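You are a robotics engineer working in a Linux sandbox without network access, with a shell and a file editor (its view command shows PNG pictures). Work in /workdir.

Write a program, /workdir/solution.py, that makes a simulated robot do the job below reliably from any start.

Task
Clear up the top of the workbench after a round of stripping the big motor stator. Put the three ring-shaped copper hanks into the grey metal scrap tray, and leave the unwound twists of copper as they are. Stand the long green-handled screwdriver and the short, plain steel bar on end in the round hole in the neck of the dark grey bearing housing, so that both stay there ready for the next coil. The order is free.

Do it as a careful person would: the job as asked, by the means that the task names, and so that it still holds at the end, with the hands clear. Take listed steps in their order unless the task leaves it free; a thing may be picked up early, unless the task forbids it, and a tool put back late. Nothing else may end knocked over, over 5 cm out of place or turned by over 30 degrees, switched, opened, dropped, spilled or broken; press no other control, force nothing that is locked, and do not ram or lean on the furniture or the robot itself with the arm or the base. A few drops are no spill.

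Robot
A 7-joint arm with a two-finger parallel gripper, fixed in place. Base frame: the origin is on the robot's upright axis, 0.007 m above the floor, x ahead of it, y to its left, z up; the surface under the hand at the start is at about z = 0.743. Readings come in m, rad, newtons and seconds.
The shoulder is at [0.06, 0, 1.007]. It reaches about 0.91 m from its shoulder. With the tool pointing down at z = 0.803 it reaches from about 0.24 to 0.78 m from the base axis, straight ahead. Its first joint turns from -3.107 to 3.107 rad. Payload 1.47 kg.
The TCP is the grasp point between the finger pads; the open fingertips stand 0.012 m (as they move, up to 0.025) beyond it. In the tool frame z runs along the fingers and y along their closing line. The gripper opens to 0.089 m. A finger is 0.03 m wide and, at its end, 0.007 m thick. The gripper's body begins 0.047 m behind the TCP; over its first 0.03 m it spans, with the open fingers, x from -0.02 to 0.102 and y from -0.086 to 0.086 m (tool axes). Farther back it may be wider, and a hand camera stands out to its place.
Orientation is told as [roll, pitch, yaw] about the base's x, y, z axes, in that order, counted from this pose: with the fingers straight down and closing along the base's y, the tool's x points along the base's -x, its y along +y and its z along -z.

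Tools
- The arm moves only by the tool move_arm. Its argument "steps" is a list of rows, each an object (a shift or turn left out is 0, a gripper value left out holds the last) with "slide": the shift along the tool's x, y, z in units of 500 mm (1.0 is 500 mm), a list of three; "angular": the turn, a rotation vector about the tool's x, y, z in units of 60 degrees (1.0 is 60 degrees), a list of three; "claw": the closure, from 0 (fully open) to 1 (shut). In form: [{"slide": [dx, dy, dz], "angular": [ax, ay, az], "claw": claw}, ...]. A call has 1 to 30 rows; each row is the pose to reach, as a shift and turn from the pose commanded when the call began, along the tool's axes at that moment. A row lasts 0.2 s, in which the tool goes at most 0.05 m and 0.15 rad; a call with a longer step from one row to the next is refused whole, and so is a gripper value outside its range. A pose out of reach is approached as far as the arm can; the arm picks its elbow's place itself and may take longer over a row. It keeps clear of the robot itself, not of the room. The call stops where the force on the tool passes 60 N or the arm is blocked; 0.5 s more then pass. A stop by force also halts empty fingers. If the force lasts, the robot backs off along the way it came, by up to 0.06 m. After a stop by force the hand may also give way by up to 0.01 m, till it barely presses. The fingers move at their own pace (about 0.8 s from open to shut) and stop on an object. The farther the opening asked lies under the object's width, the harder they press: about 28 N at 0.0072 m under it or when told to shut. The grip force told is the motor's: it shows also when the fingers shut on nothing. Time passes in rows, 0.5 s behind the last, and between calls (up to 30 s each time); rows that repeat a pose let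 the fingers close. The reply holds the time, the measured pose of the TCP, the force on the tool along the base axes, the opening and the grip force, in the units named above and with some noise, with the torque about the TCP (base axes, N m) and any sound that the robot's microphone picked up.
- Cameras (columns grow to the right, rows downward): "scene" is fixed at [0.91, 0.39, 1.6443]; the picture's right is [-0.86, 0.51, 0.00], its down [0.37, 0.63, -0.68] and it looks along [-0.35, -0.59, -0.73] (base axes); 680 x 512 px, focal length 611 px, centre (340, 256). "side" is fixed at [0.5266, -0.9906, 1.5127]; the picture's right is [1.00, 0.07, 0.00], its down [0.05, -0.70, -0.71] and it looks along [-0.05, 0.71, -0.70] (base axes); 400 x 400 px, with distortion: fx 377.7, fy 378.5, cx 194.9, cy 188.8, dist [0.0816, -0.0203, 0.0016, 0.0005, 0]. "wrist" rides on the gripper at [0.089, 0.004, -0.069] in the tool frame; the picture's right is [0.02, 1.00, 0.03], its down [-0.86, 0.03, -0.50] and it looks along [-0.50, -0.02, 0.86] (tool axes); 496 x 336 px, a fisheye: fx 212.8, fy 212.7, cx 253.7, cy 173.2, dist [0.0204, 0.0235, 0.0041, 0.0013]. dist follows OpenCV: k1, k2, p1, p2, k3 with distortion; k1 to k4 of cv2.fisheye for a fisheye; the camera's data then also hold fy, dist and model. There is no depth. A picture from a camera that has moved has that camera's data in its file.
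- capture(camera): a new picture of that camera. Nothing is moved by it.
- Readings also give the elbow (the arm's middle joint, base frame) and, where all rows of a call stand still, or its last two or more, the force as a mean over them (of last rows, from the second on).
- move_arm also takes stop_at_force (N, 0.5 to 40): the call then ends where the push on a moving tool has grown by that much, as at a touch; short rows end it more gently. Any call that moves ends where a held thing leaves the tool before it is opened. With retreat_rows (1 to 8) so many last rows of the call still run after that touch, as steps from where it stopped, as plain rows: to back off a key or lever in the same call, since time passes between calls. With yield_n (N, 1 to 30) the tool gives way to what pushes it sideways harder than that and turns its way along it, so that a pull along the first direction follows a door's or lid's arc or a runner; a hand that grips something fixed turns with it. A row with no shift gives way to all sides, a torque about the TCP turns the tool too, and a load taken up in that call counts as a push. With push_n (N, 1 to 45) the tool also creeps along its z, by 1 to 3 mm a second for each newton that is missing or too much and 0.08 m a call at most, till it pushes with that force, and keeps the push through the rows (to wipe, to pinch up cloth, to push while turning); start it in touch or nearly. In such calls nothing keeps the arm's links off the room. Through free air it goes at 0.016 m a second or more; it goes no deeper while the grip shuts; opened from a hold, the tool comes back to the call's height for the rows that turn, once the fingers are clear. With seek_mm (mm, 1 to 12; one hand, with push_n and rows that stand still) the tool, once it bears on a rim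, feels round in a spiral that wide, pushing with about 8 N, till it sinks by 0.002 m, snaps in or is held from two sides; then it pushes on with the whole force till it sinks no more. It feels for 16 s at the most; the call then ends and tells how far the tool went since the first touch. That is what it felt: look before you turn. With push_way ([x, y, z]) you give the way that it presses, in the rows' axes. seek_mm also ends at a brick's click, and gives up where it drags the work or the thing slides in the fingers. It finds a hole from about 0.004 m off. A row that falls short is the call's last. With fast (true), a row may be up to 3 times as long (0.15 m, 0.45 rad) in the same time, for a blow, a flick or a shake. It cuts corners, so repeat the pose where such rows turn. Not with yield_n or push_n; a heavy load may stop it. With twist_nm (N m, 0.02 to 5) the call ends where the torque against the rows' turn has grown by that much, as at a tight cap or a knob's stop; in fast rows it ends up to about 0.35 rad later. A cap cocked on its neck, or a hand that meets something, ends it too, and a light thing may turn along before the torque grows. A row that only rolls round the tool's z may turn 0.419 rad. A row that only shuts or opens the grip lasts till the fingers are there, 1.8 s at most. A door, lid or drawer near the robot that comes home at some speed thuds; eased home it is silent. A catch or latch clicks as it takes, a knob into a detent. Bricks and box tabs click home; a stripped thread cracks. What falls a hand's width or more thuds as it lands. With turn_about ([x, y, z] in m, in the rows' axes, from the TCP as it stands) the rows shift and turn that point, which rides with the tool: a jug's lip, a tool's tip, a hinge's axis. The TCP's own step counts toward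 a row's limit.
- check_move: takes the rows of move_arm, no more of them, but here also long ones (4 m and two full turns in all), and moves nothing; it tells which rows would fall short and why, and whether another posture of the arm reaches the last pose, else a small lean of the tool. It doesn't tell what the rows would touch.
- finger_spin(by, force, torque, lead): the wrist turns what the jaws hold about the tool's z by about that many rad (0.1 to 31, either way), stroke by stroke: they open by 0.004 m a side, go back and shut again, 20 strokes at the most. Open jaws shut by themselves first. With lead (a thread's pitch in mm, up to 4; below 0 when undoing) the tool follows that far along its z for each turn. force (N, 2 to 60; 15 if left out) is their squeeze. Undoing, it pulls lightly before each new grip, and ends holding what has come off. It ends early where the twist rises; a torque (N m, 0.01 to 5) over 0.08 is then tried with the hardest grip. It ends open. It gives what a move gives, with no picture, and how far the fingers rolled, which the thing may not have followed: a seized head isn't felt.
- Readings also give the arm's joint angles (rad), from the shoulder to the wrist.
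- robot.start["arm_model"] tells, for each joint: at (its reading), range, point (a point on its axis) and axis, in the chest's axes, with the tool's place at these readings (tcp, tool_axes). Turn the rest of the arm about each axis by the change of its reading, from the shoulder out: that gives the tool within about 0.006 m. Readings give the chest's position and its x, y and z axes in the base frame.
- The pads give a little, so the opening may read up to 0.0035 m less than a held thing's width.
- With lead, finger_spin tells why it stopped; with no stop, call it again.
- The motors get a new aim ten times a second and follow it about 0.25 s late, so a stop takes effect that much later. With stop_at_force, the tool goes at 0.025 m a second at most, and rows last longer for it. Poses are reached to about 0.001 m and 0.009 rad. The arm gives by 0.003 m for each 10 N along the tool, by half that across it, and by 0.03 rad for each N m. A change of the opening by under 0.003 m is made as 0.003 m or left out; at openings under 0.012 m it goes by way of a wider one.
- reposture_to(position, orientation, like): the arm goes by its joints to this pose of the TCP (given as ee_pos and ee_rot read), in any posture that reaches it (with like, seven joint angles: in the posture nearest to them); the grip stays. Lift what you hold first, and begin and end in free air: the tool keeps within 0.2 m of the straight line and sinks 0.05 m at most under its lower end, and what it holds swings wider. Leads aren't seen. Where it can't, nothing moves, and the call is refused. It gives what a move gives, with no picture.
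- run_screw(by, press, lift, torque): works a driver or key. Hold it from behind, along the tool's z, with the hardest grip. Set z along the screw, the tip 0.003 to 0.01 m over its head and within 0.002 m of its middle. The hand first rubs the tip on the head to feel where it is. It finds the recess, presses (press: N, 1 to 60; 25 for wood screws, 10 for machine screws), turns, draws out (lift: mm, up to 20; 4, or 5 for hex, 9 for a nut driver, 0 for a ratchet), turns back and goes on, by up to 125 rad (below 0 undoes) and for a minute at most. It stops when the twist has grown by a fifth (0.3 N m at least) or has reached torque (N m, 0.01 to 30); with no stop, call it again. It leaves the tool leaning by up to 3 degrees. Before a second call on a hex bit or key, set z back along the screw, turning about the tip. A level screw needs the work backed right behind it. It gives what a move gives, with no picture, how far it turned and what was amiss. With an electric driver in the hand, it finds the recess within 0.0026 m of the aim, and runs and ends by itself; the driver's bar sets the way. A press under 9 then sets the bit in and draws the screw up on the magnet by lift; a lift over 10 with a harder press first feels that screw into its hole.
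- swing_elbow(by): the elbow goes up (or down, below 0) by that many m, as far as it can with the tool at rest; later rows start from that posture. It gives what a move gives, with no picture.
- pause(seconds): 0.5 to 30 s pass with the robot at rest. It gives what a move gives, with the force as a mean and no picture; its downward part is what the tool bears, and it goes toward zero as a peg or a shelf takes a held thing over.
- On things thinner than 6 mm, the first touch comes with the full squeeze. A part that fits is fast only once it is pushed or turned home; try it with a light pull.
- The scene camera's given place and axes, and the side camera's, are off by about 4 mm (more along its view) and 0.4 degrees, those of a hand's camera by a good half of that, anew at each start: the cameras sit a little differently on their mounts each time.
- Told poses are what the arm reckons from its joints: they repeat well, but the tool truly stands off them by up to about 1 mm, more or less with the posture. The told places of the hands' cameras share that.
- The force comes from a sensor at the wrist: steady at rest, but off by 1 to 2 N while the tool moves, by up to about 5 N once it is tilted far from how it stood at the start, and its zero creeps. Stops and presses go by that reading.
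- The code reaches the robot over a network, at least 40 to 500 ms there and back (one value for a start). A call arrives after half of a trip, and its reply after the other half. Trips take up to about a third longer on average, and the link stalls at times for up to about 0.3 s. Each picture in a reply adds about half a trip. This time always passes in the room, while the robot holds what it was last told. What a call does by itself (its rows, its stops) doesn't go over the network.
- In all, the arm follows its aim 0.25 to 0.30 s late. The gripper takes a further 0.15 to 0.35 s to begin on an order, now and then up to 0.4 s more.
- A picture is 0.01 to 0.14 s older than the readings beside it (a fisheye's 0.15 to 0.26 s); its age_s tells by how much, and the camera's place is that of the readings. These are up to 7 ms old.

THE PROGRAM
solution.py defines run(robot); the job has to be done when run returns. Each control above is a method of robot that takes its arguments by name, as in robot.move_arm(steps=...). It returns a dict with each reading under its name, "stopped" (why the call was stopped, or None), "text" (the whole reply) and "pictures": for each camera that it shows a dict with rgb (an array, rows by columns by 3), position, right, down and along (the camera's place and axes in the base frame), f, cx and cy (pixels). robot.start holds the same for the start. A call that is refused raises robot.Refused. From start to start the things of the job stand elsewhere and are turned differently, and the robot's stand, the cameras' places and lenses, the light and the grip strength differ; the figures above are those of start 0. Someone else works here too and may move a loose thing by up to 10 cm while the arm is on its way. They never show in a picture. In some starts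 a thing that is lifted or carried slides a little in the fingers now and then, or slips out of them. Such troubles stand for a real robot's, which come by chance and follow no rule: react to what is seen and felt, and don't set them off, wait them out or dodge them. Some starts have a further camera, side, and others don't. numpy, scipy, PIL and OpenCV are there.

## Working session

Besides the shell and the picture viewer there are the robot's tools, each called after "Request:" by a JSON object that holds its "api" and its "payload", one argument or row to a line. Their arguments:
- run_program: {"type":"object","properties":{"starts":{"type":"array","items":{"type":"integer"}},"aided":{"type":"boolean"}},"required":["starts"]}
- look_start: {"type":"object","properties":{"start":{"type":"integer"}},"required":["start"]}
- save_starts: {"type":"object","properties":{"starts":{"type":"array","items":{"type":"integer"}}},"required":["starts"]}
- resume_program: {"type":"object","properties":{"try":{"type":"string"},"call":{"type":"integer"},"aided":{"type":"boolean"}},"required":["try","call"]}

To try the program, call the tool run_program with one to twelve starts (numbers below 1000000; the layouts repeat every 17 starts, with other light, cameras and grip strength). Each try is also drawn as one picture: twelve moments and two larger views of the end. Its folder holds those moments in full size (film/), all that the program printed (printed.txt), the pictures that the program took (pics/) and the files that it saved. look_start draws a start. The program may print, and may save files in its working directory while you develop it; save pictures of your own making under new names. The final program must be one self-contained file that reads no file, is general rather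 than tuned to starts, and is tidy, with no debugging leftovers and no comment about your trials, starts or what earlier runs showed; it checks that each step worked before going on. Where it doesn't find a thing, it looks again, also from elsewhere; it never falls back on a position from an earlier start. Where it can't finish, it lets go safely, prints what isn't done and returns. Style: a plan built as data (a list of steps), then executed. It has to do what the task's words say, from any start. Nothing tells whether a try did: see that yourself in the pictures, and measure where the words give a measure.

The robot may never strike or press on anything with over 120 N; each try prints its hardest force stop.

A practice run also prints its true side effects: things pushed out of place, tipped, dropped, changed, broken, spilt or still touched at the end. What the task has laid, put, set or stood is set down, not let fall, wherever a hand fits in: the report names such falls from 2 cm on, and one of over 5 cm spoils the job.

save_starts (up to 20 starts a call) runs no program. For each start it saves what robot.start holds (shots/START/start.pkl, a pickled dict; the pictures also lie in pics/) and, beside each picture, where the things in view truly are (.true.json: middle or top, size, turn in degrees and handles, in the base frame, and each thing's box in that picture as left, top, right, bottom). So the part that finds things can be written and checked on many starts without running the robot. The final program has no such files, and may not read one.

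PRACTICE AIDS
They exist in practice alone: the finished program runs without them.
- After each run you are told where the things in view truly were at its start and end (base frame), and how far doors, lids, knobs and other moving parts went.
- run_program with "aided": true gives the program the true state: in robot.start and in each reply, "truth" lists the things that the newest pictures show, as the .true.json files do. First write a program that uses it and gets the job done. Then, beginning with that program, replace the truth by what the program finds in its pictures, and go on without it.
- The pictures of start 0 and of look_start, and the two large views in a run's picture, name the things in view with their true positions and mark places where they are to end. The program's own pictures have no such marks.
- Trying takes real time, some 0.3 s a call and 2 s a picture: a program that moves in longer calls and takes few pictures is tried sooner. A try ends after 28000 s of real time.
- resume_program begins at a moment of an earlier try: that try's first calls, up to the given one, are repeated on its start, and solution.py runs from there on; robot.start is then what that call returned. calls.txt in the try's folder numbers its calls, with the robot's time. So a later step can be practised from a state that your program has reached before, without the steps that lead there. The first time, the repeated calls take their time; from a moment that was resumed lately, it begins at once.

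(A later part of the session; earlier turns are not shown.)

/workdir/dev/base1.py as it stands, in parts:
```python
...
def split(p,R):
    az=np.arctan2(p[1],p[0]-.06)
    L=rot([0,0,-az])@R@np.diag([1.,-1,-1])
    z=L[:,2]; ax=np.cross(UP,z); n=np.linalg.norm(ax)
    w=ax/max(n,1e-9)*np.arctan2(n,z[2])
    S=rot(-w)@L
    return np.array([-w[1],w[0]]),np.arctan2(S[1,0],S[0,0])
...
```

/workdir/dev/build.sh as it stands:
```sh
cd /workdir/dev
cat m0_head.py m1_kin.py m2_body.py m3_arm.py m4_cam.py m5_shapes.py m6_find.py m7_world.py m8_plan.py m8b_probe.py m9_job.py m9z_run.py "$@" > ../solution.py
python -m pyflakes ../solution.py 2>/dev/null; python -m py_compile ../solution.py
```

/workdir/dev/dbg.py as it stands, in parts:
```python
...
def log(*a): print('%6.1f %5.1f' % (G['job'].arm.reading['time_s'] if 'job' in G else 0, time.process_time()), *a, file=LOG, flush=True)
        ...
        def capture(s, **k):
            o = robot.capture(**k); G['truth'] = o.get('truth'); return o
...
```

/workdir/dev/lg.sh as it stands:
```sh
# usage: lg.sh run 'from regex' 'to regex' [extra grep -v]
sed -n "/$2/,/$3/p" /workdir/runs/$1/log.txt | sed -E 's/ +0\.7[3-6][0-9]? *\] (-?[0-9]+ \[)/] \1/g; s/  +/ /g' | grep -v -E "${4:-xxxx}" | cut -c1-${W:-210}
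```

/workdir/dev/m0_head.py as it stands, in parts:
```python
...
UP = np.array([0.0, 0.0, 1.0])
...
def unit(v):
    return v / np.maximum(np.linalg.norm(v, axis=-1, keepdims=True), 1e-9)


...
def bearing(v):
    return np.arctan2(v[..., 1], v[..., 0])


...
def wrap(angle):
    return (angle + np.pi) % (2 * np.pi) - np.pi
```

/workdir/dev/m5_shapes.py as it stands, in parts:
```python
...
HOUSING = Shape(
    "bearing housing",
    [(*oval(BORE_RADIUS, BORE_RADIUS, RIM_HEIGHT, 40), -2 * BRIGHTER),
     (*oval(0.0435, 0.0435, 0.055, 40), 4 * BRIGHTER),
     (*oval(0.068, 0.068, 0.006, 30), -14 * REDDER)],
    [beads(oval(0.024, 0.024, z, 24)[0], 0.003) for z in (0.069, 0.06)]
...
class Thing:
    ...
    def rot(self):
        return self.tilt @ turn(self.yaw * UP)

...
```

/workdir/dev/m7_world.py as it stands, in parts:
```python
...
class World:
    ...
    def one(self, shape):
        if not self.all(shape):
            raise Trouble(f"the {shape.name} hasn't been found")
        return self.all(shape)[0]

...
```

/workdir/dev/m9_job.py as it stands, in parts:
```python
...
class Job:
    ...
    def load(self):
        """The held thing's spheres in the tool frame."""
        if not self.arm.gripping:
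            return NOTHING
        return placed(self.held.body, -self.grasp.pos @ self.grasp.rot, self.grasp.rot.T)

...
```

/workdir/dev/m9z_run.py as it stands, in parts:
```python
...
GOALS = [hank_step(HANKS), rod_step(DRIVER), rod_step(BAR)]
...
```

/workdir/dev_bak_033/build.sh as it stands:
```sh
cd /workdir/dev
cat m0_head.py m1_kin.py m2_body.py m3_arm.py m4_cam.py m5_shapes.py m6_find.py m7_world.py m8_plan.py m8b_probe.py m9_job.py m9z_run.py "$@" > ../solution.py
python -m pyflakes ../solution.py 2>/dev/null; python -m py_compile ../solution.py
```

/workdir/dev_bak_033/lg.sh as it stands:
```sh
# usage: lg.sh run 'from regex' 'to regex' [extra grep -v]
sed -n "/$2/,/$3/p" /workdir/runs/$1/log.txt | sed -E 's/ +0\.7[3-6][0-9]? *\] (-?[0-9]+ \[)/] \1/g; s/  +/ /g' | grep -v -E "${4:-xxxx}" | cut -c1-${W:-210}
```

```bash
cd /workdir/dev; for r in 233 234 229; do echo == $r; W=170 sh lg.sh 034_start$r 'STEP the steel bar standing' 'END' 'sightings|PICTURE|confirm' | head -40; done
```

```text
== 233
 347.2 20.9 ==== STEP the steel bar standing in the housing
 349.9 20.9 travel [ 0.344 -0.433 0.966] z [-0.021 -0.284 -0.959] q [-0.925 0.017 -0.001 2.097 -0.258 0.825 0.8 ] dq 0.44
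 354.6 21.1 travel [ 0.639 -0.368 0.913] z [ 0.11 -0.262 -0.959] q [-0.518 0.625 -0.001 1.397 -0.221 0.901 0.729] dq 0.18
 358.3 21.6 open_to 0.034 0.0337 [0.8, 0.4, -0.9] 
 361.1 21.7 travel [ 0.692 -0.367 0.844] z [ 0.075 -0.027 -0.997] q [-0.53 1.101 0. 0.719 0.015 1.243 1.385] dq 0.19
 369.3 21.7 lower [0.0600 0.0060 3 [0. 0. 1.]] -> -0.0017
 372.1 21.7 open_to 0 0.0109 [-0.1, 0.3, -0.2] 
 374.4 21.7 take [<steel bar [ 0.673 -0.424] 70 [1.012 1. ] 0.96> .] -> None
 383.6 21.8 travel [ 0.368 -0.482 1.004] z [-0.761 -0.648 -0. ] q [-0.541 0.657 -0.007 1.592 -1.363 1.815 -0.868] dq 0.48
 390.4 21.8 sound [0.0520] -> 0.0520 tip [ 0.005 -0.005 0.052] [0.3, 5.6, -3.2]
 393.1 21.8 sidle [[ 0.016 -0.019 0. ]] -> True tip [ 0.01 -0.012 0.052] [0.2, 5.7, -3.8]
 399.1 21.8 sound [] -> 0.0170 tip [ 0.009 -0.011 0.017] [0.5, 5.8, -2.8]
 402.2 21.8 pivot [[ 0.356 -0.511 0.833] [ 0.084 0.071 -0. ] 1.8000] -> True
 403.6 21.8 sound [] -> 0.0176 tip [ 0.008 -0.008 0.018] [1.2, 5.5, -3.9]
 405.2 21.8 open_to 0.02 0.0204 [0.2, 5.5, -2.7] 
 406.8 21.8 open_to 0.045 0.0452 [0.1, 5.5, -2.9] 
 414.4 21.9 travel [ 0.422 -0.428 1.081] z [-0.336 -0.404 -0.851] q [-0.643 0.263 -0.002 1.475 -0.557 1.455 -2.091] dq 0.15
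 415.6 21.9 standing steel bar 0.95 way -65 lean 158
 415.6 21.9 ==== END True
 426.9 22.5 ==== STEP the steel bar standing in the housing
 430.1 22.5 travel [ 0.422 -0.428 1.081] z [-0.336 -0.404 -0.851] q [-0.643 0.263 -0.002 1.475 -0.557 1.455 -2.091] dq 0.11
 431.4 22.6 standing steel bar 0.94 way -29 lean 153
 431.4 22.6 ==== END True
== 234
 352.4 19.1 ==== STEP the steel bar standing in the housing
 355.5 19.1 travel [ 0.352 -0.395 0.945] z [ 0.027 -0.343 -0.939] q [-0.871 -0.078 -0.001 2.292 -0.331 0.664 1.008] dq 0.57
 360.3 19.3 travel [ 0.58 -0.368 0.893] z [ 0.139 -0.315 -0.939] q [-0.57 0.445 -0.002 1.766 -0.314 0.658 0.96 ] dq 0.30
 364.6 19.8 open_to 0.034 0.0344 [-0.2, -0.5, -0.1] 
 366.8 19.8 travel [ 0.575 -0.401 0.828] z [ 0.056 -0.106 -0.993] q [-0.647 0.685 -0.001 1.504 -0.068 0.844 0.481] dq 0.15
 375.2 19.9 lower [0.0600 0.0060 3 [0. 0. 1.]] -> -0.0013
 378.2 19.9 open_to 0 0.0107 [-0.5, -0.5, 0.3] 
 380.8 19.9 take [<steel bar [ 0.59 -0.429] 118 [1.016 1. ] 0.95> .] -> None
 387.9 20.0 travel [ 0.362 -0.44 0.96 ] z [-0.702 -0.702 -0.12 ] q [-0.491 0.541 -0.006 1.812 -1.278 1.685 -0.755] dq 0.33
 395.0 20.0 sound [0.0520] -> 0.0520 tip [ 0.005 -0.005 0.052] [-0.3, -0.6, -1.0]
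 397.9 20.1 sidle [[ 0.018 -0.018 0. ]] -> True tip [ 0.01 -0.011 0.051] [-0.6, -0.2, -1.4]
 404.0 20.1 sound [] -> 0.0166 tip [ 0.009 -0.01 0.017] [-0.3, -0.9, -0.1]
 407.7 20.1 pivot [[ 0.352 -0.469 0.818] [ 0.078 0.078 -0. ] 1.8000] -> True
 409.1 20.1 sound [] -> 0.0194 tip [ 0.007 -0.007 0.019] [0.0, -0.7, -0.9]
 410.9 20.1 open_to 0.02 0.0199 [-0.1, -0.2, 0.1] 
 412.9 20.1 open_to 0.045 0.0451 [-0.3, -0.6, -0.1] 
 422.5 20.2 travel [ 0.243 -0.41 1.053] z [ 0.465 -0.187 -0.865] q [-1.329 -0.344 0.002 2.274 0.523 0.953 -2.539] dq 0.42
 423.9 20.3 standing steel bar 0.32 way -55 lean 167
 427.5 20.3 travel [ 0.365 -0.366 1.063] z [-0.164 -0.412 -0.896] q [-0.682 -0.145 -0.002 2.01 -0.477 1.173 -1.398] dq 0.16
 428.9 20.4 standing steel bar 0.42 way -81 lean 159
 436.2 20.4 travel [ 0.274 -0.414 1.07 ] z [ 0.389 -0.299 -0.871] q [-1.188 -0.369 0.001 2.284 0.352 0.806 0.988] dq 0.09
 437.6 20.5 standing steel bar 0.40 way -7 lean 168
 441.2 20.6 travel [ 0.351 -0.399 1.008] z [ 0.04 -0.335 -0.941] q [-0.873 -0.145 -0.001 2.178 -0.252 0.833 0.918] dq 0.33
 447.1 21.4 travel [ 0.662 -0.446 0.979] z [ 0.302 -0.659 -0.689] q [-0.573 0.583 -0.007 1.478 -0.874 0.524 2.145] dq 0.28
 457.6 21.9 travel [ 0.211 -0.428 1.009] z [-0.187 -0.561 -0.807] q [-1.08 -0.352 -0.002 2.448 -0.715 0.713 2.076] dq 0.02
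 463.3 22.1 travel [ 0.142 -0.432 0.896] z [-0.395 -0.592 -0.703] q [-1.182 -0.144 -0.003 2.578 -1.317 0.654 1.406] dq 0.04
 469.1 22.3 travel [ 0.498 -0.301 1.038] z [ 0.148 -0.311 -0.939] q [-0.533 -0.044 -0.001 1.988 -0.245 0.917 0.896] dq 0.16
 473.9 22.5 travel [ 0.373 -0.431 1.037] z [ 0.025 -0.343 -0.939] q [-0.87 -0.035 -0.001 1.976 -0.255 0.928 0.906] dq 0.03
 478.4 22.7 travel [ 0.249 -0.427 1. ] z [-0.134 -0.562 -0.816] q [-1.018 -0.291 -0.002 2.416 -0.708 0.681 0.771] dq 0.01
 484.2 23.0 travel [ 0.574 -0.135 1.038] z [ 0.245 -0.243 -0.939] q [-0.187 -0.044 -0.001 1.988 -0.245 0.917 0.896] dq 0.34
 488.8 23.2 travel [ 0.56 -0.003 1.034] z [ 0.402 0.013 -0.916] q [-0.011 -0.215 0. 2.224 0.026 0.719 0.623] dq 0.36
 494.4 23.5 travel [ 0.421 -0.186 1.111] z [-0.054 -0.826 -0.562] q [ 0.034 -0.34 -0.002 2.223 -0.975 1.474 1.128] dq 0.69
 495.8 23.5 standing steel bar 0.81 way -71 lean 157
 495.8 23.5 ==== END True
 508.0 24.0 ==== STEP the steel bar standing in the housing
 511.7 24.1 travel [ 0.346 -0.358 1.059] z [-0.026 -0.593 -0.805] q [-0.705 -0.365 -0.002 2.318 -0.654 0.877 2.649] dq 0.29
 513.0 24.1 standing steel bar 0.32 way -100 lean 152
 517.8 24.2 travel [ 0.404 -0.295 0.979] z [-0.224 -0.865 -0.449] q [-0.25 -0.043 -0.004 2.341 -1.212 1.268 1.985] dq 0.55
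 519.3 24.3 standing steel bar 0.61 way -93 lean 159
 519.3 24.3 ==== END True
== 229
 312.3 18.3 ==== STEP the steel bar standing in the housing
 314.9 18.3 travel [0.512 0.015 0.953] z [ 0.228 -0.129 -0.965] q [ 0.09 -0.185 -0.001 2.351 -0.217 0.768 0.86 ] dq 0.05
 319.6 18.5 travel [0.643 0.214 0.9 ] z [ 0.265 -0.053 -0.963] q [ 0.393 0.416 -0.001 1.76 -0.221 0.749 0.828] dq 0.19
 323.4 19.1 open_to 0.034 0.0343 [0.0, 0.0, -0.1] 
 325.2 19.1 travel [0.683 0.2 0.833] z [ 0.118 -0.022 -0.993] q [ 0.327 0.686 -0.001 1.486 -0.077 0.866 0.561] dq 0.21
 333.2 19.1 lower [0.0600 0.0060 3 [0. 0. 1.]] -> -0.0015
 336.0 19.1 open_to 0 0.0108 [0.2, 0.1, 0.2] 
 338.5 19.1 take [<steel bar [0.714 0.194] 169 [1.026 1. ] 0.97> .] -> None
 345.3 19.3 travel [0.571 0.001 0.965] z [-0. -0.993 -0.12 ] q [ 0.484 0.604 -0.005 1.692 -1.148 1.836 -0.76 ] dq 0.10
 352.1 19.3 sound [0.0520] -> 0.0520 tip [ 0.007 -0. 0.052] [-0.4, 0.3, -1.6]
 355.8 19.3 sidle [[ 0.025 -0. 0. ]] -> True tip [ 0.019 -0.001 0.052] [-0.2, 0.3, -1.5]
 361.6 19.3 sound [] -> 0.0177 tip [ 0.018 -0. 0.018] [0.0, 0.1, -0.1]
 365.9 19.3 pivot [[ 0.589 -0.027 0.823] [ 0. 0.11 -0. ] 1.8000] -> True
 367.4 19.3 sound [] -> 0.0183 tip [ 0.013 -0.001 0.018] [0.5, -0.1, -0.2]
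 369.0 19.3 open_to 0.02 0.0204 [-0.4, 0.4, -0.1] 
 370.8 19.3 open_to 0.045 0.0451 [-0.5, 0.5, -0.2] 
 378.2 19.4 travel [0.552 0.066 1.075] z [ 0.156 -0.524 -0.837] q [ 0.397 0.052 -0.002 1.757 -0.582 1.429 -1.953] dq 0.31
 379.5 19.4 standing steel bar 0.89 way -105 lean 170
 379.5 19.4 ==== END True
 391.0 19.9 ==== STEP the steel bar standing in the housing
 395.2 20.0 travel [ 0.482 -0.09 1.067] z [ 0.465 0.213 -0.86 ] q [-0.373 -0.456 0.001 2.346 0.481 0.917 -2.56 ] dq 0.35
 396.4 20.0 standing steel bar 0.93 way -160 lean 176
 396.4 20.0 ==== END True
```

```bash
cd /workdir/dev; cat > f4.py <<'E'

def _bt(tag):
    j = G['job']
    if 'steel bar standing' not in (G.get('step') or ''): return
    o = j.arm.robot.capture(camera='wrist'); bore = j.world.one(HOUSING).pos
    T = {t['name']: t for t in o.get('truth') or []}
    if 'steel bar' not in T: T = {t['name']: t for t in j.arm.robot.capture(camera='scene').get('truth') or []}
    log('BAR', tag, *[(n[:14], np.array(T[n].get('centre', T[n].get('top'))) - bore) for n in ('steel bar', 'flat screwdriver', 'bearing housing') if n in T], 'tcp', j.arm.pos - bore, T.get('steel bar', {}).get('size'))
def _hook(cls, name):
    f = getattr(cls, name)
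    def g(self, *a, **k):
        r = f(self, *a, **k); _bt(name); return r
    setattr(cls, name, g)
_hook(Probe, 'sound'); _hook(Arm, 'pivot'); _hook(Arm, 'open_to')
PLAN = PLAN[:6] + GOALS[1:]
E
sh build.sh dbg.py f4.py; W=170 sh lg.sh 034_start234 'STEP the bench felt' 'END' 'PICTURE' | head -50
```

```text
 8.2 2.3 ==== STEP the bench felt
 11.8 2.3 open_to 0.014 0.0141 [0.1, -0.4, 0.1] 
 14.2 2.3 travel [ 0.598 -0.256 0.917] z [-0.032 -0.176 -0.984] q [-0.383 0.437 -0.001 1.622 -0.202 1.055 2.108] dq 0.30
 15.6 2.4 sightings [hank . [ 0.577 -0.279 0.75 ] 0.1500] -> [<hank [ 0.575 -0.278] 118 [0.949 0.961] 0.91>]
 15.6 2.7 sightings [steel bar . [ 0.588 -0.429 0.75 ] 0.1200] -> [<steel bar [ 0.587 -0.428] 118 [0.979 1. ] 0.95>]
 15.6 2.7 confirm [<hank [ 0.577 -0.279] 117 [0.942 0.978] 0.96> . [[ 0.535 -0.302 0.996]]] -> <hank [ 0.575 -0.278] 118 [0.949 0.961] 0.91>
 18.8 2.8 travel [ 0.575 -0.278 0.836] z [ 0. 0. -1.] q [-0.494 0.526 -0. 1.713 0. 0.902 2.152] dq 0.26
 31.5 2.9 travel [ 0.597 -0.254 0.917] z [-0.032 -0.176 -0.984] q [-0.382 0.431 -0.001 1.632 -0.203 1.051 2.109] dq 0.27
 32.9 3.0 sightings [hank . [ 0.575 -0.278 0.75 ] 0.1500] -> [<hank [ 0.588 -0.229] 116 [0.941 0.968] 0.86>]
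 32.9 3.3 sightings [steel bar . [ 0.588 -0.429 0.75 ] 0.1200] -> [<steel bar [ 0.587 -0.427] 118 [0.976 1. ] 0.97>]
 36.8 3.3 travel [ 0.575 -0.185 0.913] z [ 0.183 -0.229 -0.956] q [-0.3 0.161 -0.001 2.087 -0.271 0.663 1.589] dq 0.37
 38.1 3.4 sightings [hank . [ 0.588 -0.229 0.75 ] 0.1500] -> [<hank [ 0.589 -0.226] 116 [0.942 0.971] 0.92>]
 38.1 3.6 confirm [<hank [ 0.575 -0.278] 118 [0.949 0.961] 0.91> . [[ 0.534 -0.301 0.996]]] -> <hank [ 0.589 -0.226] 116 [0.942 0.971] 0.92>
 40.4 3.6 open_to 0.014 0.0141 [0.3, -0.5, 0.2] 
 42.2 3.7 travel [ 0.576 -0.183 0.913] z [ 0.184 -0.228 -0.956] q [-0.294 0.161 -0.001 2.088 -0.271 0.663 1.589] dq 0.37
 43.6 3.8 sightings [hank . [ 0.589 -0.226 0.75 ] 0.1500] -> [<hank [ 0.591 -0.228] 115 [0.942 0.97 ] 0.90>]
 43.6 4.0 confirm [<hank [ 0.589 -0.226] 116 [0.942 0.971] 0.92> . [[ 0.55 -0.253 0.996]]] -> <hank [ 0.591 -0.228] 115 [0.942 0.97 ] 0.90>
 47.1 4.0 travel [ 0.591 -0.228 0.836] z [ 0. 0. -1.] q [-0.406 0.503 -0. 1.749 0. 0.889 1.768] dq 0.34
 63.2 4.1 travel [ 0.578 -0.185 0.913] z [ 0.183 -0.229 -0.956] q [-0.297 0.168 -0.001 2.078 -0.27 0.665 1.588] dq 0.35
 64.6 4.2 sightings [hank . [ 0.591 -0.228 0.75 ] 0.1500] -> [<hank [ 0.591 -0.228] 114 [0.941 0.977] 0.90>]
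 64.6 4.4 confirm [<hank [ 0.591 -0.228] 115 [0.942 0.97 ] 0.90> . [[ 0.552 -0.255 0.996]]] -> <hank [ 0.591 -0.228] 114 [0.941 0.977] 0.90>
 64.6 4.4 ==== END True
```

Request:
{"api": "run_program", "payload": {
  "starts": [233,234],
  "aided": true
}}

```text
start 233: the program ran to its end; ended at 231 s after 112 calls; force stops 0; side effects: none; picture: runs/035_start233/film.png
truly, at the start (base frame, m): tied copper hank middle [0.612, -0.331, 0.768], turned -52.0 degrees; copper scrap tray top [0.808, -0.148, 0.758], turned -141.0 degrees; tied copper hank middle [0.471, -0.367, 0.768], turned -146.0 degrees; tied copper hank middle [0.512, -0.491, 0.768], turned -127.0 degrees; flat screwdriver middle [0.439, -0.602, 0.768], turned 17.0 degrees; steel bar middle [0.609, -0.468, 0.761], turned -63.0 degrees; press lever middle [0.153, -0.642, 0.935], turned to -0.0 degrees (shut 0.0, open 100.0); bearing housing middle [0.346, -0.502, 0.792], turned -137.0 degrees; press ram middle [0.067, -0.689, 0.858], slid to -0.0 (shut 0.0, open 0.038); bolt and nut middle [0.195, -0.662, 0.764], turned -147.0 degrees; rubber sealing ring middle [0.295, -0.684, 0.758], turned -141.0 degrees; bolt and nut middle [0.236, -0.692, 0.764], turned -163.0 degrees; bolt and nut middle [0.248, -0.726, 0.782], turned -129.0 degrees
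truly, at the end (base frame, m): tied copper hank middle [0.612, -0.331, 0.768], turned -52.0 degrees; copper scrap tray top [0.808, -0.148, 0.758], turned -141.0 degrees; tied copper hank middle [0.471, -0.367, 0.768], turned -146.0 degrees; tied copper hank middle [0.512, -0.491, 0.768], turned -127.0 degrees; flat screwdriver middle [0.31, -0.535, 0.907], turned 41.0 degrees; steel bar middle [0.356, -0.53, 0.852], turned -76.0 degrees; bearing housing middle [0.346, -0.502, 0.792], turned -137.0 degrees; press lever middle [0.153, -0.642, 0.935], turned to -0.0 degrees (shut 0.0, open 100.0); rubber sealing ring middle [0.295, -0.684, 0.758], turned -141.0 degrees; bolt and nut middle [0.195, -0.662, 0.764], turned -147.0 degrees
truly, parts that move: press lever turns from 0 (shut) to 100 (open) degrees: -0 at the start, -0 to -0 on the way, -0 at the end; press ram slides from 0 (shut) to 38 (open) mm: -0 at the start, -0 to -0 on the way, -0 at the end
Not done: 3 of 3 hanks in the tray
t=230 pics=18 cpu=14 top=0.7560

start 234: the program ran to its end; ended at 499 s after 241 calls; force stops 0; side effects: none; picture: runs/035_start234/film.png
truly, at the start (base frame, m): tied copper hank middle [0.577, -0.277, 0.752], turned -62.0 degrees; copper scrap tray top [0.8, -0.132, 0.744], turned -140.0 degrees; tied copper hank middle [0.465, -0.346, 0.752], turned -147.0 degrees; tied copper hank middle [0.487, -0.464, 0.752], turned -137.0 degrees; flat screwdriver middle [0.414, -0.569, 0.753], turned 14.0 degrees; steel bar middle [0.588, -0.43, 0.747], turned -62.0 degrees; press lever middle [0.137, -0.617, 0.92], turned to -0.0 degrees (shut 0.0, open 100.0); bearing housing middle [0.341, -0.46, 0.777], turned -132.0 degrees; bolt and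 nut middle [0.203, -0.63, 0.758], turned 43.0 degrees; press ram middle [0.052, -0.666, 0.843], slid to -0.0 (shut 0.0, open 0.038); bolt and nut middle [0.221, -0.664, 0.75], turned -161.0 degrees; rubber sealing ring middle [0.28, -0.655, 0.743], turned -140.0 degrees; bolt and nut middle [0.235, -0.698, 0.77], turned -4.0 degrees
truly, at the end (base frame, m): tied copper hank middle [0.577, -0.277, 0.752], turned -62.0 degrees; copper scrap tray top [0.8, -0.132, 0.744], turned -140.0 degrees; tied copper hank middle [0.465, -0.346, 0.752], turned -147.0 degrees; tied copper hank middle [0.487, -0.464, 0.752], turned -137.0 degrees; flat screwdriver middle [0.332, -0.508, 0.893], turned 77.0 degrees; steel bar middle [0.326, -0.485, 0.838], turned 67.0 degrees; press lever middle [0.137, -0.617, 0.92], turned to -0.0 degrees (shut 0.0, open 100.0)
truly, parts that move: press lever turns from 0 (shut) to 100 (open) degrees: -0 at the start, -0 to -0 on the way, -0 at the end; press ram slides from 0 (shut) to 38 (open) mm: -0 at the start, -0 to -0 on the way, -0 at the end
the steel bar standing in the housing: not seen
the steel bar standing in the housing: no free pose is in reach
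the steel bar standing in the housing: not seen
Not done: 3 of 3 hanks in the tray
t=498 pics=63 cpu=25 top=0.7416
```

```bash
cd /workdir/dev; for r in 233 234; do echo == $r; W=270 sh lg.sh 035_start$r 'STEP the steel bar standing' 'END' 'sightings|PICTURE|confirm|travel' | head -40; done
```

```text
== 233
 160.6 12.0 ==== STEP the steel bar standing in the housing
 172.0 13.1 open_to 0.034 0.0343 [0.9, 1.0, -0.9] 
 172.0 13.1 BAR open_to ('steel bar', array([0.262, 0.033, 0.005])) ('flat screwdriv', array([-0.037, -0.034, 0.151])) ('bearing housin', array([-0.001, -0.001, 0.036])) tcp [0.236 0.096 0.157] [0.18, 0.011, 0.01]
 182.1 13.1 lower [0.0600 0.0060 3 [0. 0. 1.]] -> -0.0014
 184.9 13.1 open_to 0 0.0109 [0.1, 0.3, -0.1] 
 184.9 13.2 BAR open_to ('steel bar', array([0.264, 0.034, 0.005])) ('flat screwdriv', array([-0.037, -0.034, 0.151])) ('bearing housin', array([-0.001, -0.001, 0.036])) tcp [0.269 0.023 0.027] [0.18, 0.011, 0.01]
 187.6 13.2 take [<steel bar [ 0.61 -0.466] 117 [1.016 1. ] 0.97> .] -> None
 195.8 13.3 raise_elbow [] -> None
 202.6 13.3 sound [0.0520] -> 0.0520 tip [ 0.005 -0.005 0.052] [1.0, 6.8, -4.1]
 202.6 13.3 BAR sound ('steel bar', array([ 0.008, -0.002, 0.142])) ('flat screwdriv', array([-0.037, -0.034, 0.151])) ('bearing housin', array([-0.001, -0.001, 0.036])) tcp [0.024 0.014 0.155] [0.18, 0.011, 0.01]
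 204.8 13.3 sidle [[ 0.018 -0.018 0. ]] -> True tip [ 0.006 -0.007 0.051] [1.0, 6.3, -4.4]
 210.7 13.3 sound [] -> 0.0154 tip [ 0.006 -0.006 0.015] [0.7, 6.0, -2.7]
 210.7 13.3 BAR sound ('steel bar', array([ 0.01 , -0.002, 0.106])) ('flat screwdriv', array([-0.037, -0.034, 0.151])) ('bearing housin', array([-0.001, -0.001, 0.036])) tcp [0.025 0.014 0.118] [0.18, 0.011, 0.01]
 214.9 13.4 pivot [[ 0.353 -0.507 0.831] [ 0.078 0.078 -0. ] 1.8000] -> False
 214.9 13.4 BAR pivot ('steel bar', array([ 0.012, -0.004, 0.109])) ('flat screwdriv', array([-0.037, -0.034, 0.151])) ('bearing housin', array([-0.001, -0.001, 0.036])) tcp [0.028 0.01 0.121] [0.18, 0.011, 0.01]
 216.7 13.4 sound [] -> 0.0158 tip [ 0.001 -0.001 0.016] [0.9, 6.7, -2.8]
 216.7 13.4 BAR sound ('steel bar', array([ 0.012, -0.004, 0.106])) ('flat screwdriv', array([-0.037, -0.034, 0.151])) ('bearing housin', array([-0.001, -0.001, 0.036])) tcp [0.028 0.01 0.118] [0.18, 0.011, 0.01]
 218.7 13.4 open_to 0.02 0.0204 [0.8, 6.4, -3.0] 
 218.7 13.4 BAR open_to ('steel bar', array([ 0.009, -0.029, 0.096])) ('flat screwdriv', array([-0.037, -0.034, 0.151])) ('bearing housin', array([-0.001, -0.001, 0.036])) tcp [0.028 0.01 0.118] [0.18, 0.011, 0.01]
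 220.8 13.4 open_to 0.045 0.0452 [1.0, 6.5, -2.9] 
 220.8 13.4 BAR open_to ('steel bar', array([ 0.009, -0.029, 0.096])) ('flat screwdriv', array([-0.037, -0.034, 0.151])) ('bearing housin', array([-0.001, -0.001, 0.036])) tcp [0.028 0.01 0.118] [0.18, 0.011, 0.01]
 230.2 13.5 standing steel bar 0.92 way 59 lean 174
 230.2 13.5 ==== END True
== 234
 169.8 10.5 ==== STEP the steel bar standing in the housing
 182.8 11.6 open_to 0.034 0.0344 [-0.1, -0.4, 0.4] 
 182.8 11.6 BAR open_to ('steel bar', array([0.247, 0.027, 0.005])) ('flat screwdriv', array([-0.014, -0.048, 0.151])) ('bearing housin', array([-0. , -0.003, 0.035])) tcp [0.188 0.034 0.151] [0.18, 0.011, 0.01]
 195.5 11.6 lower [0.0600 0.0060 3 [0. 0. 1.]] -> -0.0016
 198.4 11.6 open_to 0 0.0107 [-0.1, -0.4, 0.4] 
 198.4 11.7 BAR open_to ('steel bar', array([0.248, 0.027, 0.005])) ('flat screwdriv', array([-0.014, -0.048, 0.151])) ('bearing housin', array([-0. , -0.003, 0.035])) tcp [0.224 0.071 0.027] [0.18, 0.011, 0.01]
 201.5 11.7 take [<steel bar [ 0.587 -0.427] 118 [1.024 1. ] 0.93> .] -> None
 217.5 11.8 sound [0.0520] -> 0.0520 tip [-0.007 0.002 0.052] [-0.1, -0.7, -1.0]
 217.5 11.8 BAR sound ('steel bar', array([-0.005, 0.006, 0.14 ])) ('flat screwdriv', array([-0.014, -0.048, 0.151])) ('bearing housin', array([-0. , -0.003, 0.035])) tcp [0. 0.028 0.189] [0.18, 0.011, 0.01]
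 221.2 11.8 sidle [[-0.024 0.006 -0. ]] -> True tip [-0.015 0.004 0.052] [0.5, -1.4, -1.1]
 227.3 11.8 sound [] -> 0.0181 tip [-0.013 0.003 0.018] [0.1, -1.0, 0.2]
 227.3 11.8 BAR sound ('steel bar', array([-0.011, 0.007, 0.106])) ('flat screwdriv', array([-0.014, -0.048, 0.151])) ('bearing housin', array([-0. , -0.003, 0.035])) tcp [-0.006 0.029 0.155] [0.18, 0.011, 0.01]
 232.1 11.9 pivot [[ 0.329 -0.454 0.819] [-0.028 -0.106 0. ] 1.8000] -> True
 232.1 11.9 BAR pivot ('steel bar', array([-0.015, 0.009, 0.108])) ('flat screwdriv', array([-0.008, -0.051, 0.151])) ('bearing housin', array([-0. , -0.003, 0.035])) tcp [-0.014 0.032 0.158] [0.18, 0.011, 0.01]
 234.2 11.9 sound [] -> 0.0190 tip [-0.008 0.001 0.019] [-0.6, -1.5, -1.0]
 234.2 11.9 BAR sound ('steel bar', array([-0.016, 0.008, 0.106])) ('flat screwdriv', array([-0.008, -0.051, 0.151])) ('bearing housin', array([-0. , -0.003, 0.035])) tcp [-0.015 0.031 0.155] [0.18, 0.011, 0.01]
 236.6 11.9 open_to 0.02 0.0199 [0.0, -0.8, 0.1] 
 236.6 11.9 BAR open_to ('steel bar', array([-0.019, 0.003, 0.105])) ('flat screwdriv', array([-0.008, -0.051, 0.151])) ('bearing housin', array([-0. , -0.003, 0.035])) tcp [-0.014 0.032 0.156] [0.18, 0.011, 0.01]
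 239.2 11.9 open_to 0.045 0.0451 [0.0, -0.9, 0.1] 
 239.2 11.9 BAR open_to ('steel bar', array([-0.019, 0.003, 0.105])) ('flat screwdriv', array([-0.008, -0.051, 0.151])) ('bearing housin', array([-0. , -0.003, 0.035])) tcp [-0.014 0.032 0.156] [0.18, 0.011, 0.01]
 254.9 12.2 standing steel bar 0.48 way -57 lean 155
 259.6 12.3 standing steel bar 0.46 way -24 lean 161
 265.9 12.4 standing steel bar 0.52 way -76 lean 157
 320.8 16.5 take [<steel bar [ 0.28 -0.578] 16 [0.987 1. ] 0.76> .] RAISED NoWay('no free pose is in reach')
 407.8 21.1 standing steel bar 0.52 way -53 lean 154
 412.5 21.2 standing steel bar 0.48 way -23 lean 170
 419.1 21.3 standing steel bar 0.48 way -83 lean 162
 498.1 25.3 standing steel bar 0.63 way 56 lean 153
 498.1 25.3 ==== END True
```

```bash
cd /workdir/dev; python - <<'E'
import glob,re
for f in sorted(glob.glob('/workdir/runs/03[0-5]*/log.txt')):
    L=open(f).read().split('==== STEP')
    for s in L:
        if s.startswith(' the screwdriver standing') and 'sound' in s:
            out=[]
            for l in s.split('\n'):
                m=re.search(r' (sound|sidle|pivot) .*-> (\S+)',l)
                if m: out.append({'sound':'','sidle':'s','pivot':'P'}[m[1]]+(m[2][0] if m[1]!='sound' else '%d'%round(float(m[2])*1000)))
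            print(f.split('/')[-2],' '.join(out))
E
python - <<'E'
import pickle
L=pickle.load(open('/workdir/runs/035_start234/log.pkl','rb'))
for t in L[-1]['truth']: print(t)
E
```

```text
030_start24 20 sT sT 20 sF 20 sF 4 PF
030_start27 73 sF 1 sT sT 17 sF 1 PF
030_start33 18 sT sT 20 sF 20 sF 4 PF
030_start34 6 sT sT 19 sF 8 PT
031_start204 1 sT sT 17 sF 1 PF
031_start205 2 sT sT 18 sF 2 PF
031_start206 9 sT sT 10 sF 9 sF 9 sT 9 sT 9 sT 9 17 sT sT 28 sF 12 PF
031_start207 5 sT sT 21 sF 6 PF
031_start208 4 sT sT 21 sF 4 PF
031_start209 0 sT sT 16 sF 1 PF
031_start211 -1 sT sT 15 sF -1 PF
031_start212 21 sT sT 21 sF 21 sF 5 PF
032_start205 4 sT 20 sT 20 sF 4 PF
032_start210 3 sT 19 sT 19 sF 3 PF
032_start213 14 sT 14 sT 14 sF 1 PF
032_start214 13 sT 13 sT 13 sF 13 sF -3 PF
032_start215 63 sF 3 sT 21 sT 21 sF 6 PF
032_start216 4 sT 19 sT 20 sF 4 PF
032_start217 2 sT 18 sT 18 sF 2 PF
032_start218 3 sT 19 sT 19 sF 3 PF
032_start219 23 sT 23 sT 23 sF 23 sF 7 PF
032_start220 -30 sF -25 sF -30 sF -5 sF -30 sF -30 sF -30 sF 98 sF 116 sT 134 sF -30 sF 18 sT 19 sT 18 sF 19 sF 2 PF
033_start220 3 sT 19 sT 19 sF 3 PF
033_start221 6 sT 6 sT 6 sF 6 sF 6 sT 6 sT 6 sT 6 6 sT 24 sT 24 sT 8 PT
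033_start222 1 sT 17 sT 17 sF 1 PF
033_start223 20 sT 20 sT 20 sF 20 sF 4 PF
033_start224 1 sT 17 sT 17 sF 1 PF
033_start225 3 sT 19 sT 20 sF 3 PF
033_start226 -1 sT 16 sT 16 sF 0 PF
033_start227 2 sT 18 sT 18 sF 2 PF
033_start228 17 sT 17 sT 17 sF 16 sF 1 PF
034_start229 10 sT 21 sT 21 sF 5 PF
034_start230 5 sT 21 sT 21 sF 5 PF
034_start231 0 sT 16 sT 16 sF 0 PT
034_start232 4 sT 20 sT 20 sF 4 PF
034_start233 5 sT 3 sT 19 sF 19 sF 3 PF
034_start234 5 sT 17 sT 17 sF 1 PF
035_start233 17 sT 17 sT 17 sF 17 sF 1 PF
035_start234 1 sT 17 sT 17 sF 1 PF
{'name': 'tied copper hank', 'centre': [0.577, -0.277, 0.752], 'size': [0.135, 0.088, 0.02], 'yaw': -62.0, 'tilt': 0, 'foot_top_z': [0.741, 0.762]}
{'name': 'copper scrap tray', 'top': [0.8, -0.132, 0.744], 'size': [0.317, 0.235], 'yaw': -140.0}
{'name': 'tied copper hank', 'centre': [0.465, -0.346, 0.752], 'size': [0.135, 0.088, 0.02], 'yaw': -147.0, 'tilt': 0, 'foot_top_z': [0.741, 0.762]}
{'name': 'tied copper hank', 'centre': [0.487, -0.464, 0.752], 'size': [0.135, 0.088, 0.02], 'yaw': -137.0, 'tilt': 0, 'foot_top_z': [0.741, 0.762]}
{'name': 'flat screwdriver', 'centre': [0.332, -0.508, 0.893], 'size': [0.324, 0.03, 0.03], 'yaw': 77.0, 'tilt': 69, 'foot_top_z': [0.736, 1.049]}
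{'name': 'steel bar', 'centre': [0.326, -0.485, 0.838], 'size': [0.18, 0.011, 0.01], 'yaw': 67.0, 'tilt': 64, 'foot_top_z': [0.756, 0.919]}
{'name': 'press lever', 'centre': [0.137, -0.617, 0.92], 'handles': [[0.235, -0.591, 0.897]], 'moves': 'turns', 'axis': [0.34, -0.94, 0.0], 'pivot': [-0.006, -0.688, 0.956], 'now': -0.0, 'shut_open': [0.0, 100.0]}
```

```bash
cd /workdir/dev; cp ../dev_bak_033/m8b_probe.py .; cat > f4.py <<'E'

def _bt(tag, probe=None):
    j = G['job']; step = G.get('step') or ''
    if ' standing' not in step: return
    n = 'steel bar' if 'steel' in step else 'flat screwdriver'
    bore = j.world.one(HOUSING).pos; T = {}
    for cam in ('wrist', 'scene'):
        if n not in T or not any('housing' in k for k in T): T.update({t['name']: t for t in j.arm.robot.capture(camera=cam).get('truth') or []})
    if n not in T: return
    t = T[n]; c = np.array(t['centre']) - bore
    h = [np.array(v.get('centre', v.get('top'))) - bore for k, v in T.items() if 'housing' in k][:1]
    ahead = unit(j.arm.rot[:, 2] * [1, 1, 0]); B = np.array([ahead, np.cross(UP, ahead), UP])
    log('ROD', tag, 'c', (B @ c * 1000).round(), 'tilt', t['tilt'], 'yaw', round(np.degrees(wrap(np.radians(t['yaw']) - bearing(ahead)))), 'foot z', round((t['foot_top_z'][0] - bore[2]) * 1000),
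        'hous', [(B @ x * 1000).round()[:2] for x in h], *(['tip', (B @ probe.tip * 1000).round()] if probe else []))
def _hook(cls, name):
    f = getattr(cls, name)
    def g(self, *a, **k):
        r = f(self, *a, **k); _bt(name, self if cls is Probe else None); return r
    setattr(cls, name, g)
_hook(Probe, '__init__'); _hook(Probe, 'sound'); _hook(Probe, 'sidle'); _hook(Arm, 'pivot'); _hook(Arm, 'open_to')
PLAN = PLAN[:6] + GOALS[1:]
E
sh build.sh dbg.py f4.py
```

```text
(no output)
```

Request:
{"api": "run_program", "payload": {
  "starts": [221,233,234,224],
  "aided": true
}}

```text
start 221: the program ran to its end; ended at 956 s after 496 calls; force stops 0; side effects: screwdriver on the floor; screwdriver was dropped, not set down; picture: runs/036_start221/film.png
truly, at the start (base frame, m): tied copper hank middle [0.621, -0.184, 0.755], turned -58.0 degrees; copper scrap tray top [0.831, -0.033, 0.746], turned -132.0 degrees; tied copper hank middle [0.513, -0.286, 0.755], turned -143.0 degrees; tied copper hank middle [0.572, -0.39, 0.755], turned -118.0 degrees; flat screwdriver middle [0.509, -0.519, 0.755], turned 22.0 degrees; bearing housing bore top [0.417, -0.431, 0.758], turned -132.0 degrees; steel bar middle [0.662, -0.358, 0.748], turned -54.0 degrees; bearing housing middle [0.417, -0.431, 0.779], turned -132.0 degrees; pulled copper coil middle [0.765, -0.306, 0.752]; copper scrap tray middle [0.831, -0.033, 0.773], turned -132.0 degrees
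truly, at the end (base frame, m): tied copper hank middle [0.621, -0.184, 0.755], turned -58.0 degrees; copper scrap tray top [0.831, -0.033, 0.746], turned -132.0 degrees; tied copper hank middle [0.513, -0.286, 0.755], turned -143.0 degrees; tied copper hank middle [0.572, -0.39, 0.755], turned -118.0 degrees; flat screwdriver middle [0.227, -0.247, 0.034], turned 147.0 degrees; steel bar middle [0.388, -0.439, 0.839], turned -161.0 degrees; press lever middle [0.242, -0.605, 0.922], turned to -0.0 degrees (shut 0.0, open 100.0)
truly, parts that move: press lever turns from 0 (shut) to 100 (open) degrees: -0 at the start, -0 to -0 on the way, -0 at the end; press ram slides from 0 (shut) to 38 (open) mm: -0 at the start, -0 to -0 on the way, -0 at the end
the screwdriver standing in the housing: not seen
the screwdriver standing in the housing: not seen
the screwdriver standing in the housing: not seen
the screwdriver standing in the housing: not seen
the screwdriver standing in the housing: not seen
the screwdriver standing in the housing: not seen
the steel bar standing in the housing: not seen
the steel bar standing in the housing: not seen
the steel bar standing in the housing: not seen
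the steel bar standing in the housing: not seen
the steel bar standing in the housing: not seen
the steel bar standing in the housing: not seen
Not done: 3 of 3 hanks in the tray; the screwdriver standing in the housing; the steel bar standing in the housing; the steel bar standing in the housing
t=955 pics=149 cpu=71 top=0.7434

start 233: the program ran to its end; ended at 313 s after 168 calls; force stops 0; side effects: none; picture: runs/036_start233/film.png
truly, at the start (base frame, m): tied copper hank middle [0.612, -0.331, 0.768], turned -52.0 degrees; copper scrap tray top [0.808, -0.148, 0.758], turned -141.0 degrees; tied copper hank middle [0.471, -0.367, 0.768], turned -146.0 degrees; tied copper hank middle [0.512, -0.491, 0.768], turned -127.0 degrees; flat screwdriver middle [0.439, -0.602, 0.768], turned 17.0 degrees; steel bar middle [0.609, -0.468, 0.761], turned -63.0 degrees; press lever middle [0.153, -0.642, 0.935], turned to -0.0 degrees (shut 0.0, open 100.0); bearing housing middle [0.346, -0.502, 0.792], turned -137.0 degrees; press ram middle [0.067, -0.689, 0.858], slid to -0.0 (shut 0.0, open 0.038); bolt and nut middle [0.195, -0.662, 0.764], turned -147.0 degrees; rubber sealing ring middle [0.295, -0.684, 0.758], turned -141.0 degrees; bolt and nut middle [0.236, -0.692, 0.764], turned -163.0 degrees; bolt and nut middle [0.248, -0.726, 0.782], turned -129.0 degrees
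truly, at the end (base frame, m): tied copper hank middle [0.612, -0.331, 0.768], turned -52.0 degrees; copper scrap tray top [0.808, -0.148, 0.758], turned -141.0 degrees; tied copper hank middle [0.471, -0.367, 0.768], turned -146.0 degrees; tied copper hank middle [0.512, -0.491, 0.768], turned -127.0 degrees; flat screwdriver middle [0.331, -0.548, 0.907], turned 70.0 degrees; steel bar middle [0.339, -0.489, 0.862], turned -52.0 degrees; bearing housing middle [0.346, -0.503, 0.792], turned -137.0 degrees; press lever middle [0.153, -0.642, 0.935], turned to -0.0 degrees (shut 0.0, open 100.0); rubber sealing ring middle [0.295, -0.684, 0.758], turned -141.0 degrees; bolt and nut middle [0.195, -0.662, 0.764], turned -147.0 degrees
truly, parts that move: press lever turns from 0 (shut) to 100 (open) degrees: -0 at the start, -0 to -0 on the way, -0 at the end; press ram slides from 0 (shut) to 38 (open) mm: -0 at the start, -0 to -0 on the way, -0 at the end
the screwdriver standing in the housing: the blade didn't find the middle of the bore
Not done: 3 of 3 hanks in the tray
t=312 pics=19 cpu=14 top=0.7561

start 234: the program ran to its end; ended at 271 s after 133 calls; force stops 0; side effects: none; picture: runs/036_start234/film.png
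truly, at the start (base frame, m): tied copper hank middle [0.577, -0.277, 0.752], turned -62.0 degrees; copper scrap tray top [0.8, -0.132, 0.744], turned -140.0 degrees; tied copper hank middle [0.465, -0.346, 0.752], turned -147.0 degrees; tied copper hank middle [0.487, -0.464, 0.752], turned -137.0 degrees; flat screwdriver middle [0.414, -0.569, 0.753], turned 14.0 degrees; steel bar middle [0.588, -0.43, 0.747], turned -62.0 degrees; press lever middle [0.137, -0.617, 0.92], turned to -0.0 degrees (shut 0.0, open 100.0); bearing housing middle [0.341, -0.46, 0.777], turned -132.0 degrees; bolt and nut middle [0.203, -0.63, 0.758], turned 43.0 degrees; press ram middle [0.052, -0.666, 0.843], slid to -0.0 (shut 0.0, open 0.038); bolt and nut middle [0.221, -0.664, 0.75], turned -161.0 degrees; rubber sealing ring middle [0.28, -0.655, 0.743], turned -140.0 degrees; bolt and nut middle [0.235, -0.698, 0.77], turned -4.0 degrees
truly, at the end (base frame, m): tied copper hank middle [0.615, -0.257, 0.752], turned -62.0 degrees; copper scrap tray top [0.8, -0.132, 0.744], turned -140.0 degrees; tied copper hank middle [0.465, -0.346, 0.752], turned -147.0 degrees; tied copper hank middle [0.487, -0.464, 0.752], turned -137.0 degrees; flat screwdriver middle [0.306, -0.494, 0.892], turned 43.0 degrees; steel bar middle [0.355, -0.465, 0.847], turned 89.0 degrees; bearing housing middle [0.341, -0.46, 0.777], turned -132.0 degrees; press lever middle [0.137, -0.617, 0.92], turned to -0.0 degrees (shut 0.0, open 100.0); bolt and nut middle [0.203, -0.63, 0.758], turned 43.0 degrees; rubber sealing ring middle [0.28, -0.655, 0.743], turned -140.0 degrees; 21 mm shim ring middle [0.373, -0.676, 0.743], turned -161.0 degrees
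truly, parts that move: press lever turns from 0 (shut) to 100 (open) degrees: -0 at the start, -0 to -0 on the way, -0 at the end; press ram slides from 0 (shut) to 38 (open) mm: -0 at the start, -0 to -0 on the way, -0 at the end
the bench felt: the bench wasn't felt where it should be
Not done: 3 of 3 hanks in the tray
t=270 pics=21 cpu=12 top=0.7411

start 224: the program ran to its end; ended at 216 s after 122 calls; force stops 0; side effects: none; picture: runs/036_start224/film.png
truly, at the start (base frame, m): tied copper hank middle [0.609, 0.384, 0.755], turned -176.0 degrees; copper scrap tray top [0.598, 0.646, 0.747], turned -86.0 degrees; tied copper hank middle [0.585, 0.251, 0.755], turned -89.0 degrees; tied copper hank middle [0.718, 0.211, 0.755], turned -95.0 degrees; flat screwdriver middle [0.747, 0.071, 0.756], turned 70.0 degrees; steel bar middle [0.747, 0.3, 0.75], turned -8.0 degrees
truly, at the end (base frame, m): tied copper hank middle [0.609, 0.384, 0.755], turned -176.0 degrees; copper scrap tray top [0.598, 0.646, 0.747], turned -86.0 degrees; tied copper hank middle [0.585, 0.251, 0.755], turned -89.0 degrees; tied copper hank middle [0.718, 0.211, 0.755], turned -95.0 degrees; flat screwdriver middle [0.659, 0.059, 0.896], turned 149.0 degrees; steel bar middle [0.621, 0.099, 0.851], turned -124.0 degrees; press lever middle [0.629, -0.174, 0.924], turned to -0.0 degrees (shut 0.0, open 100.0); bearing housing middle [0.619, 0.085, 0.781], turned -84.0 degrees; bolt and nut middle [0.679, -0.129, 0.753], turned -113.0 degrees; press ram middle [0.618, -0.272, 0.847], slid to -0.0 (shut 0.0, open 0.038); rubber sealing ring middle [0.743, -0.082, 0.747], turned -87.0 degrees; 21 mm shim ring middle [0.774, -0.004, 0.746],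 turned -118.0 degrees; bolt and nut middle [0.717, -0.135, 0.752], turned -108.0 degrees; bolt and nut middle [0.753, -0.144, 0.772], turned 47.0 degrees; marker pen middle [0.753, -0.185, 0.752], turned -171.0 degrees
truly, parts that move: press lever turns from 0 (shut) to 100 (open) degrees: -0 at the start, -0 to -0 on the way, -0 at the end; press ram slides from 0 (shut) to 38 (open) mm: -0 at the start, -0 to -0 on the way, -0 at the end
Not done: 3 of 3 hanks in the tray
t=216 pics=18 cpu=11 top=0.7439
```

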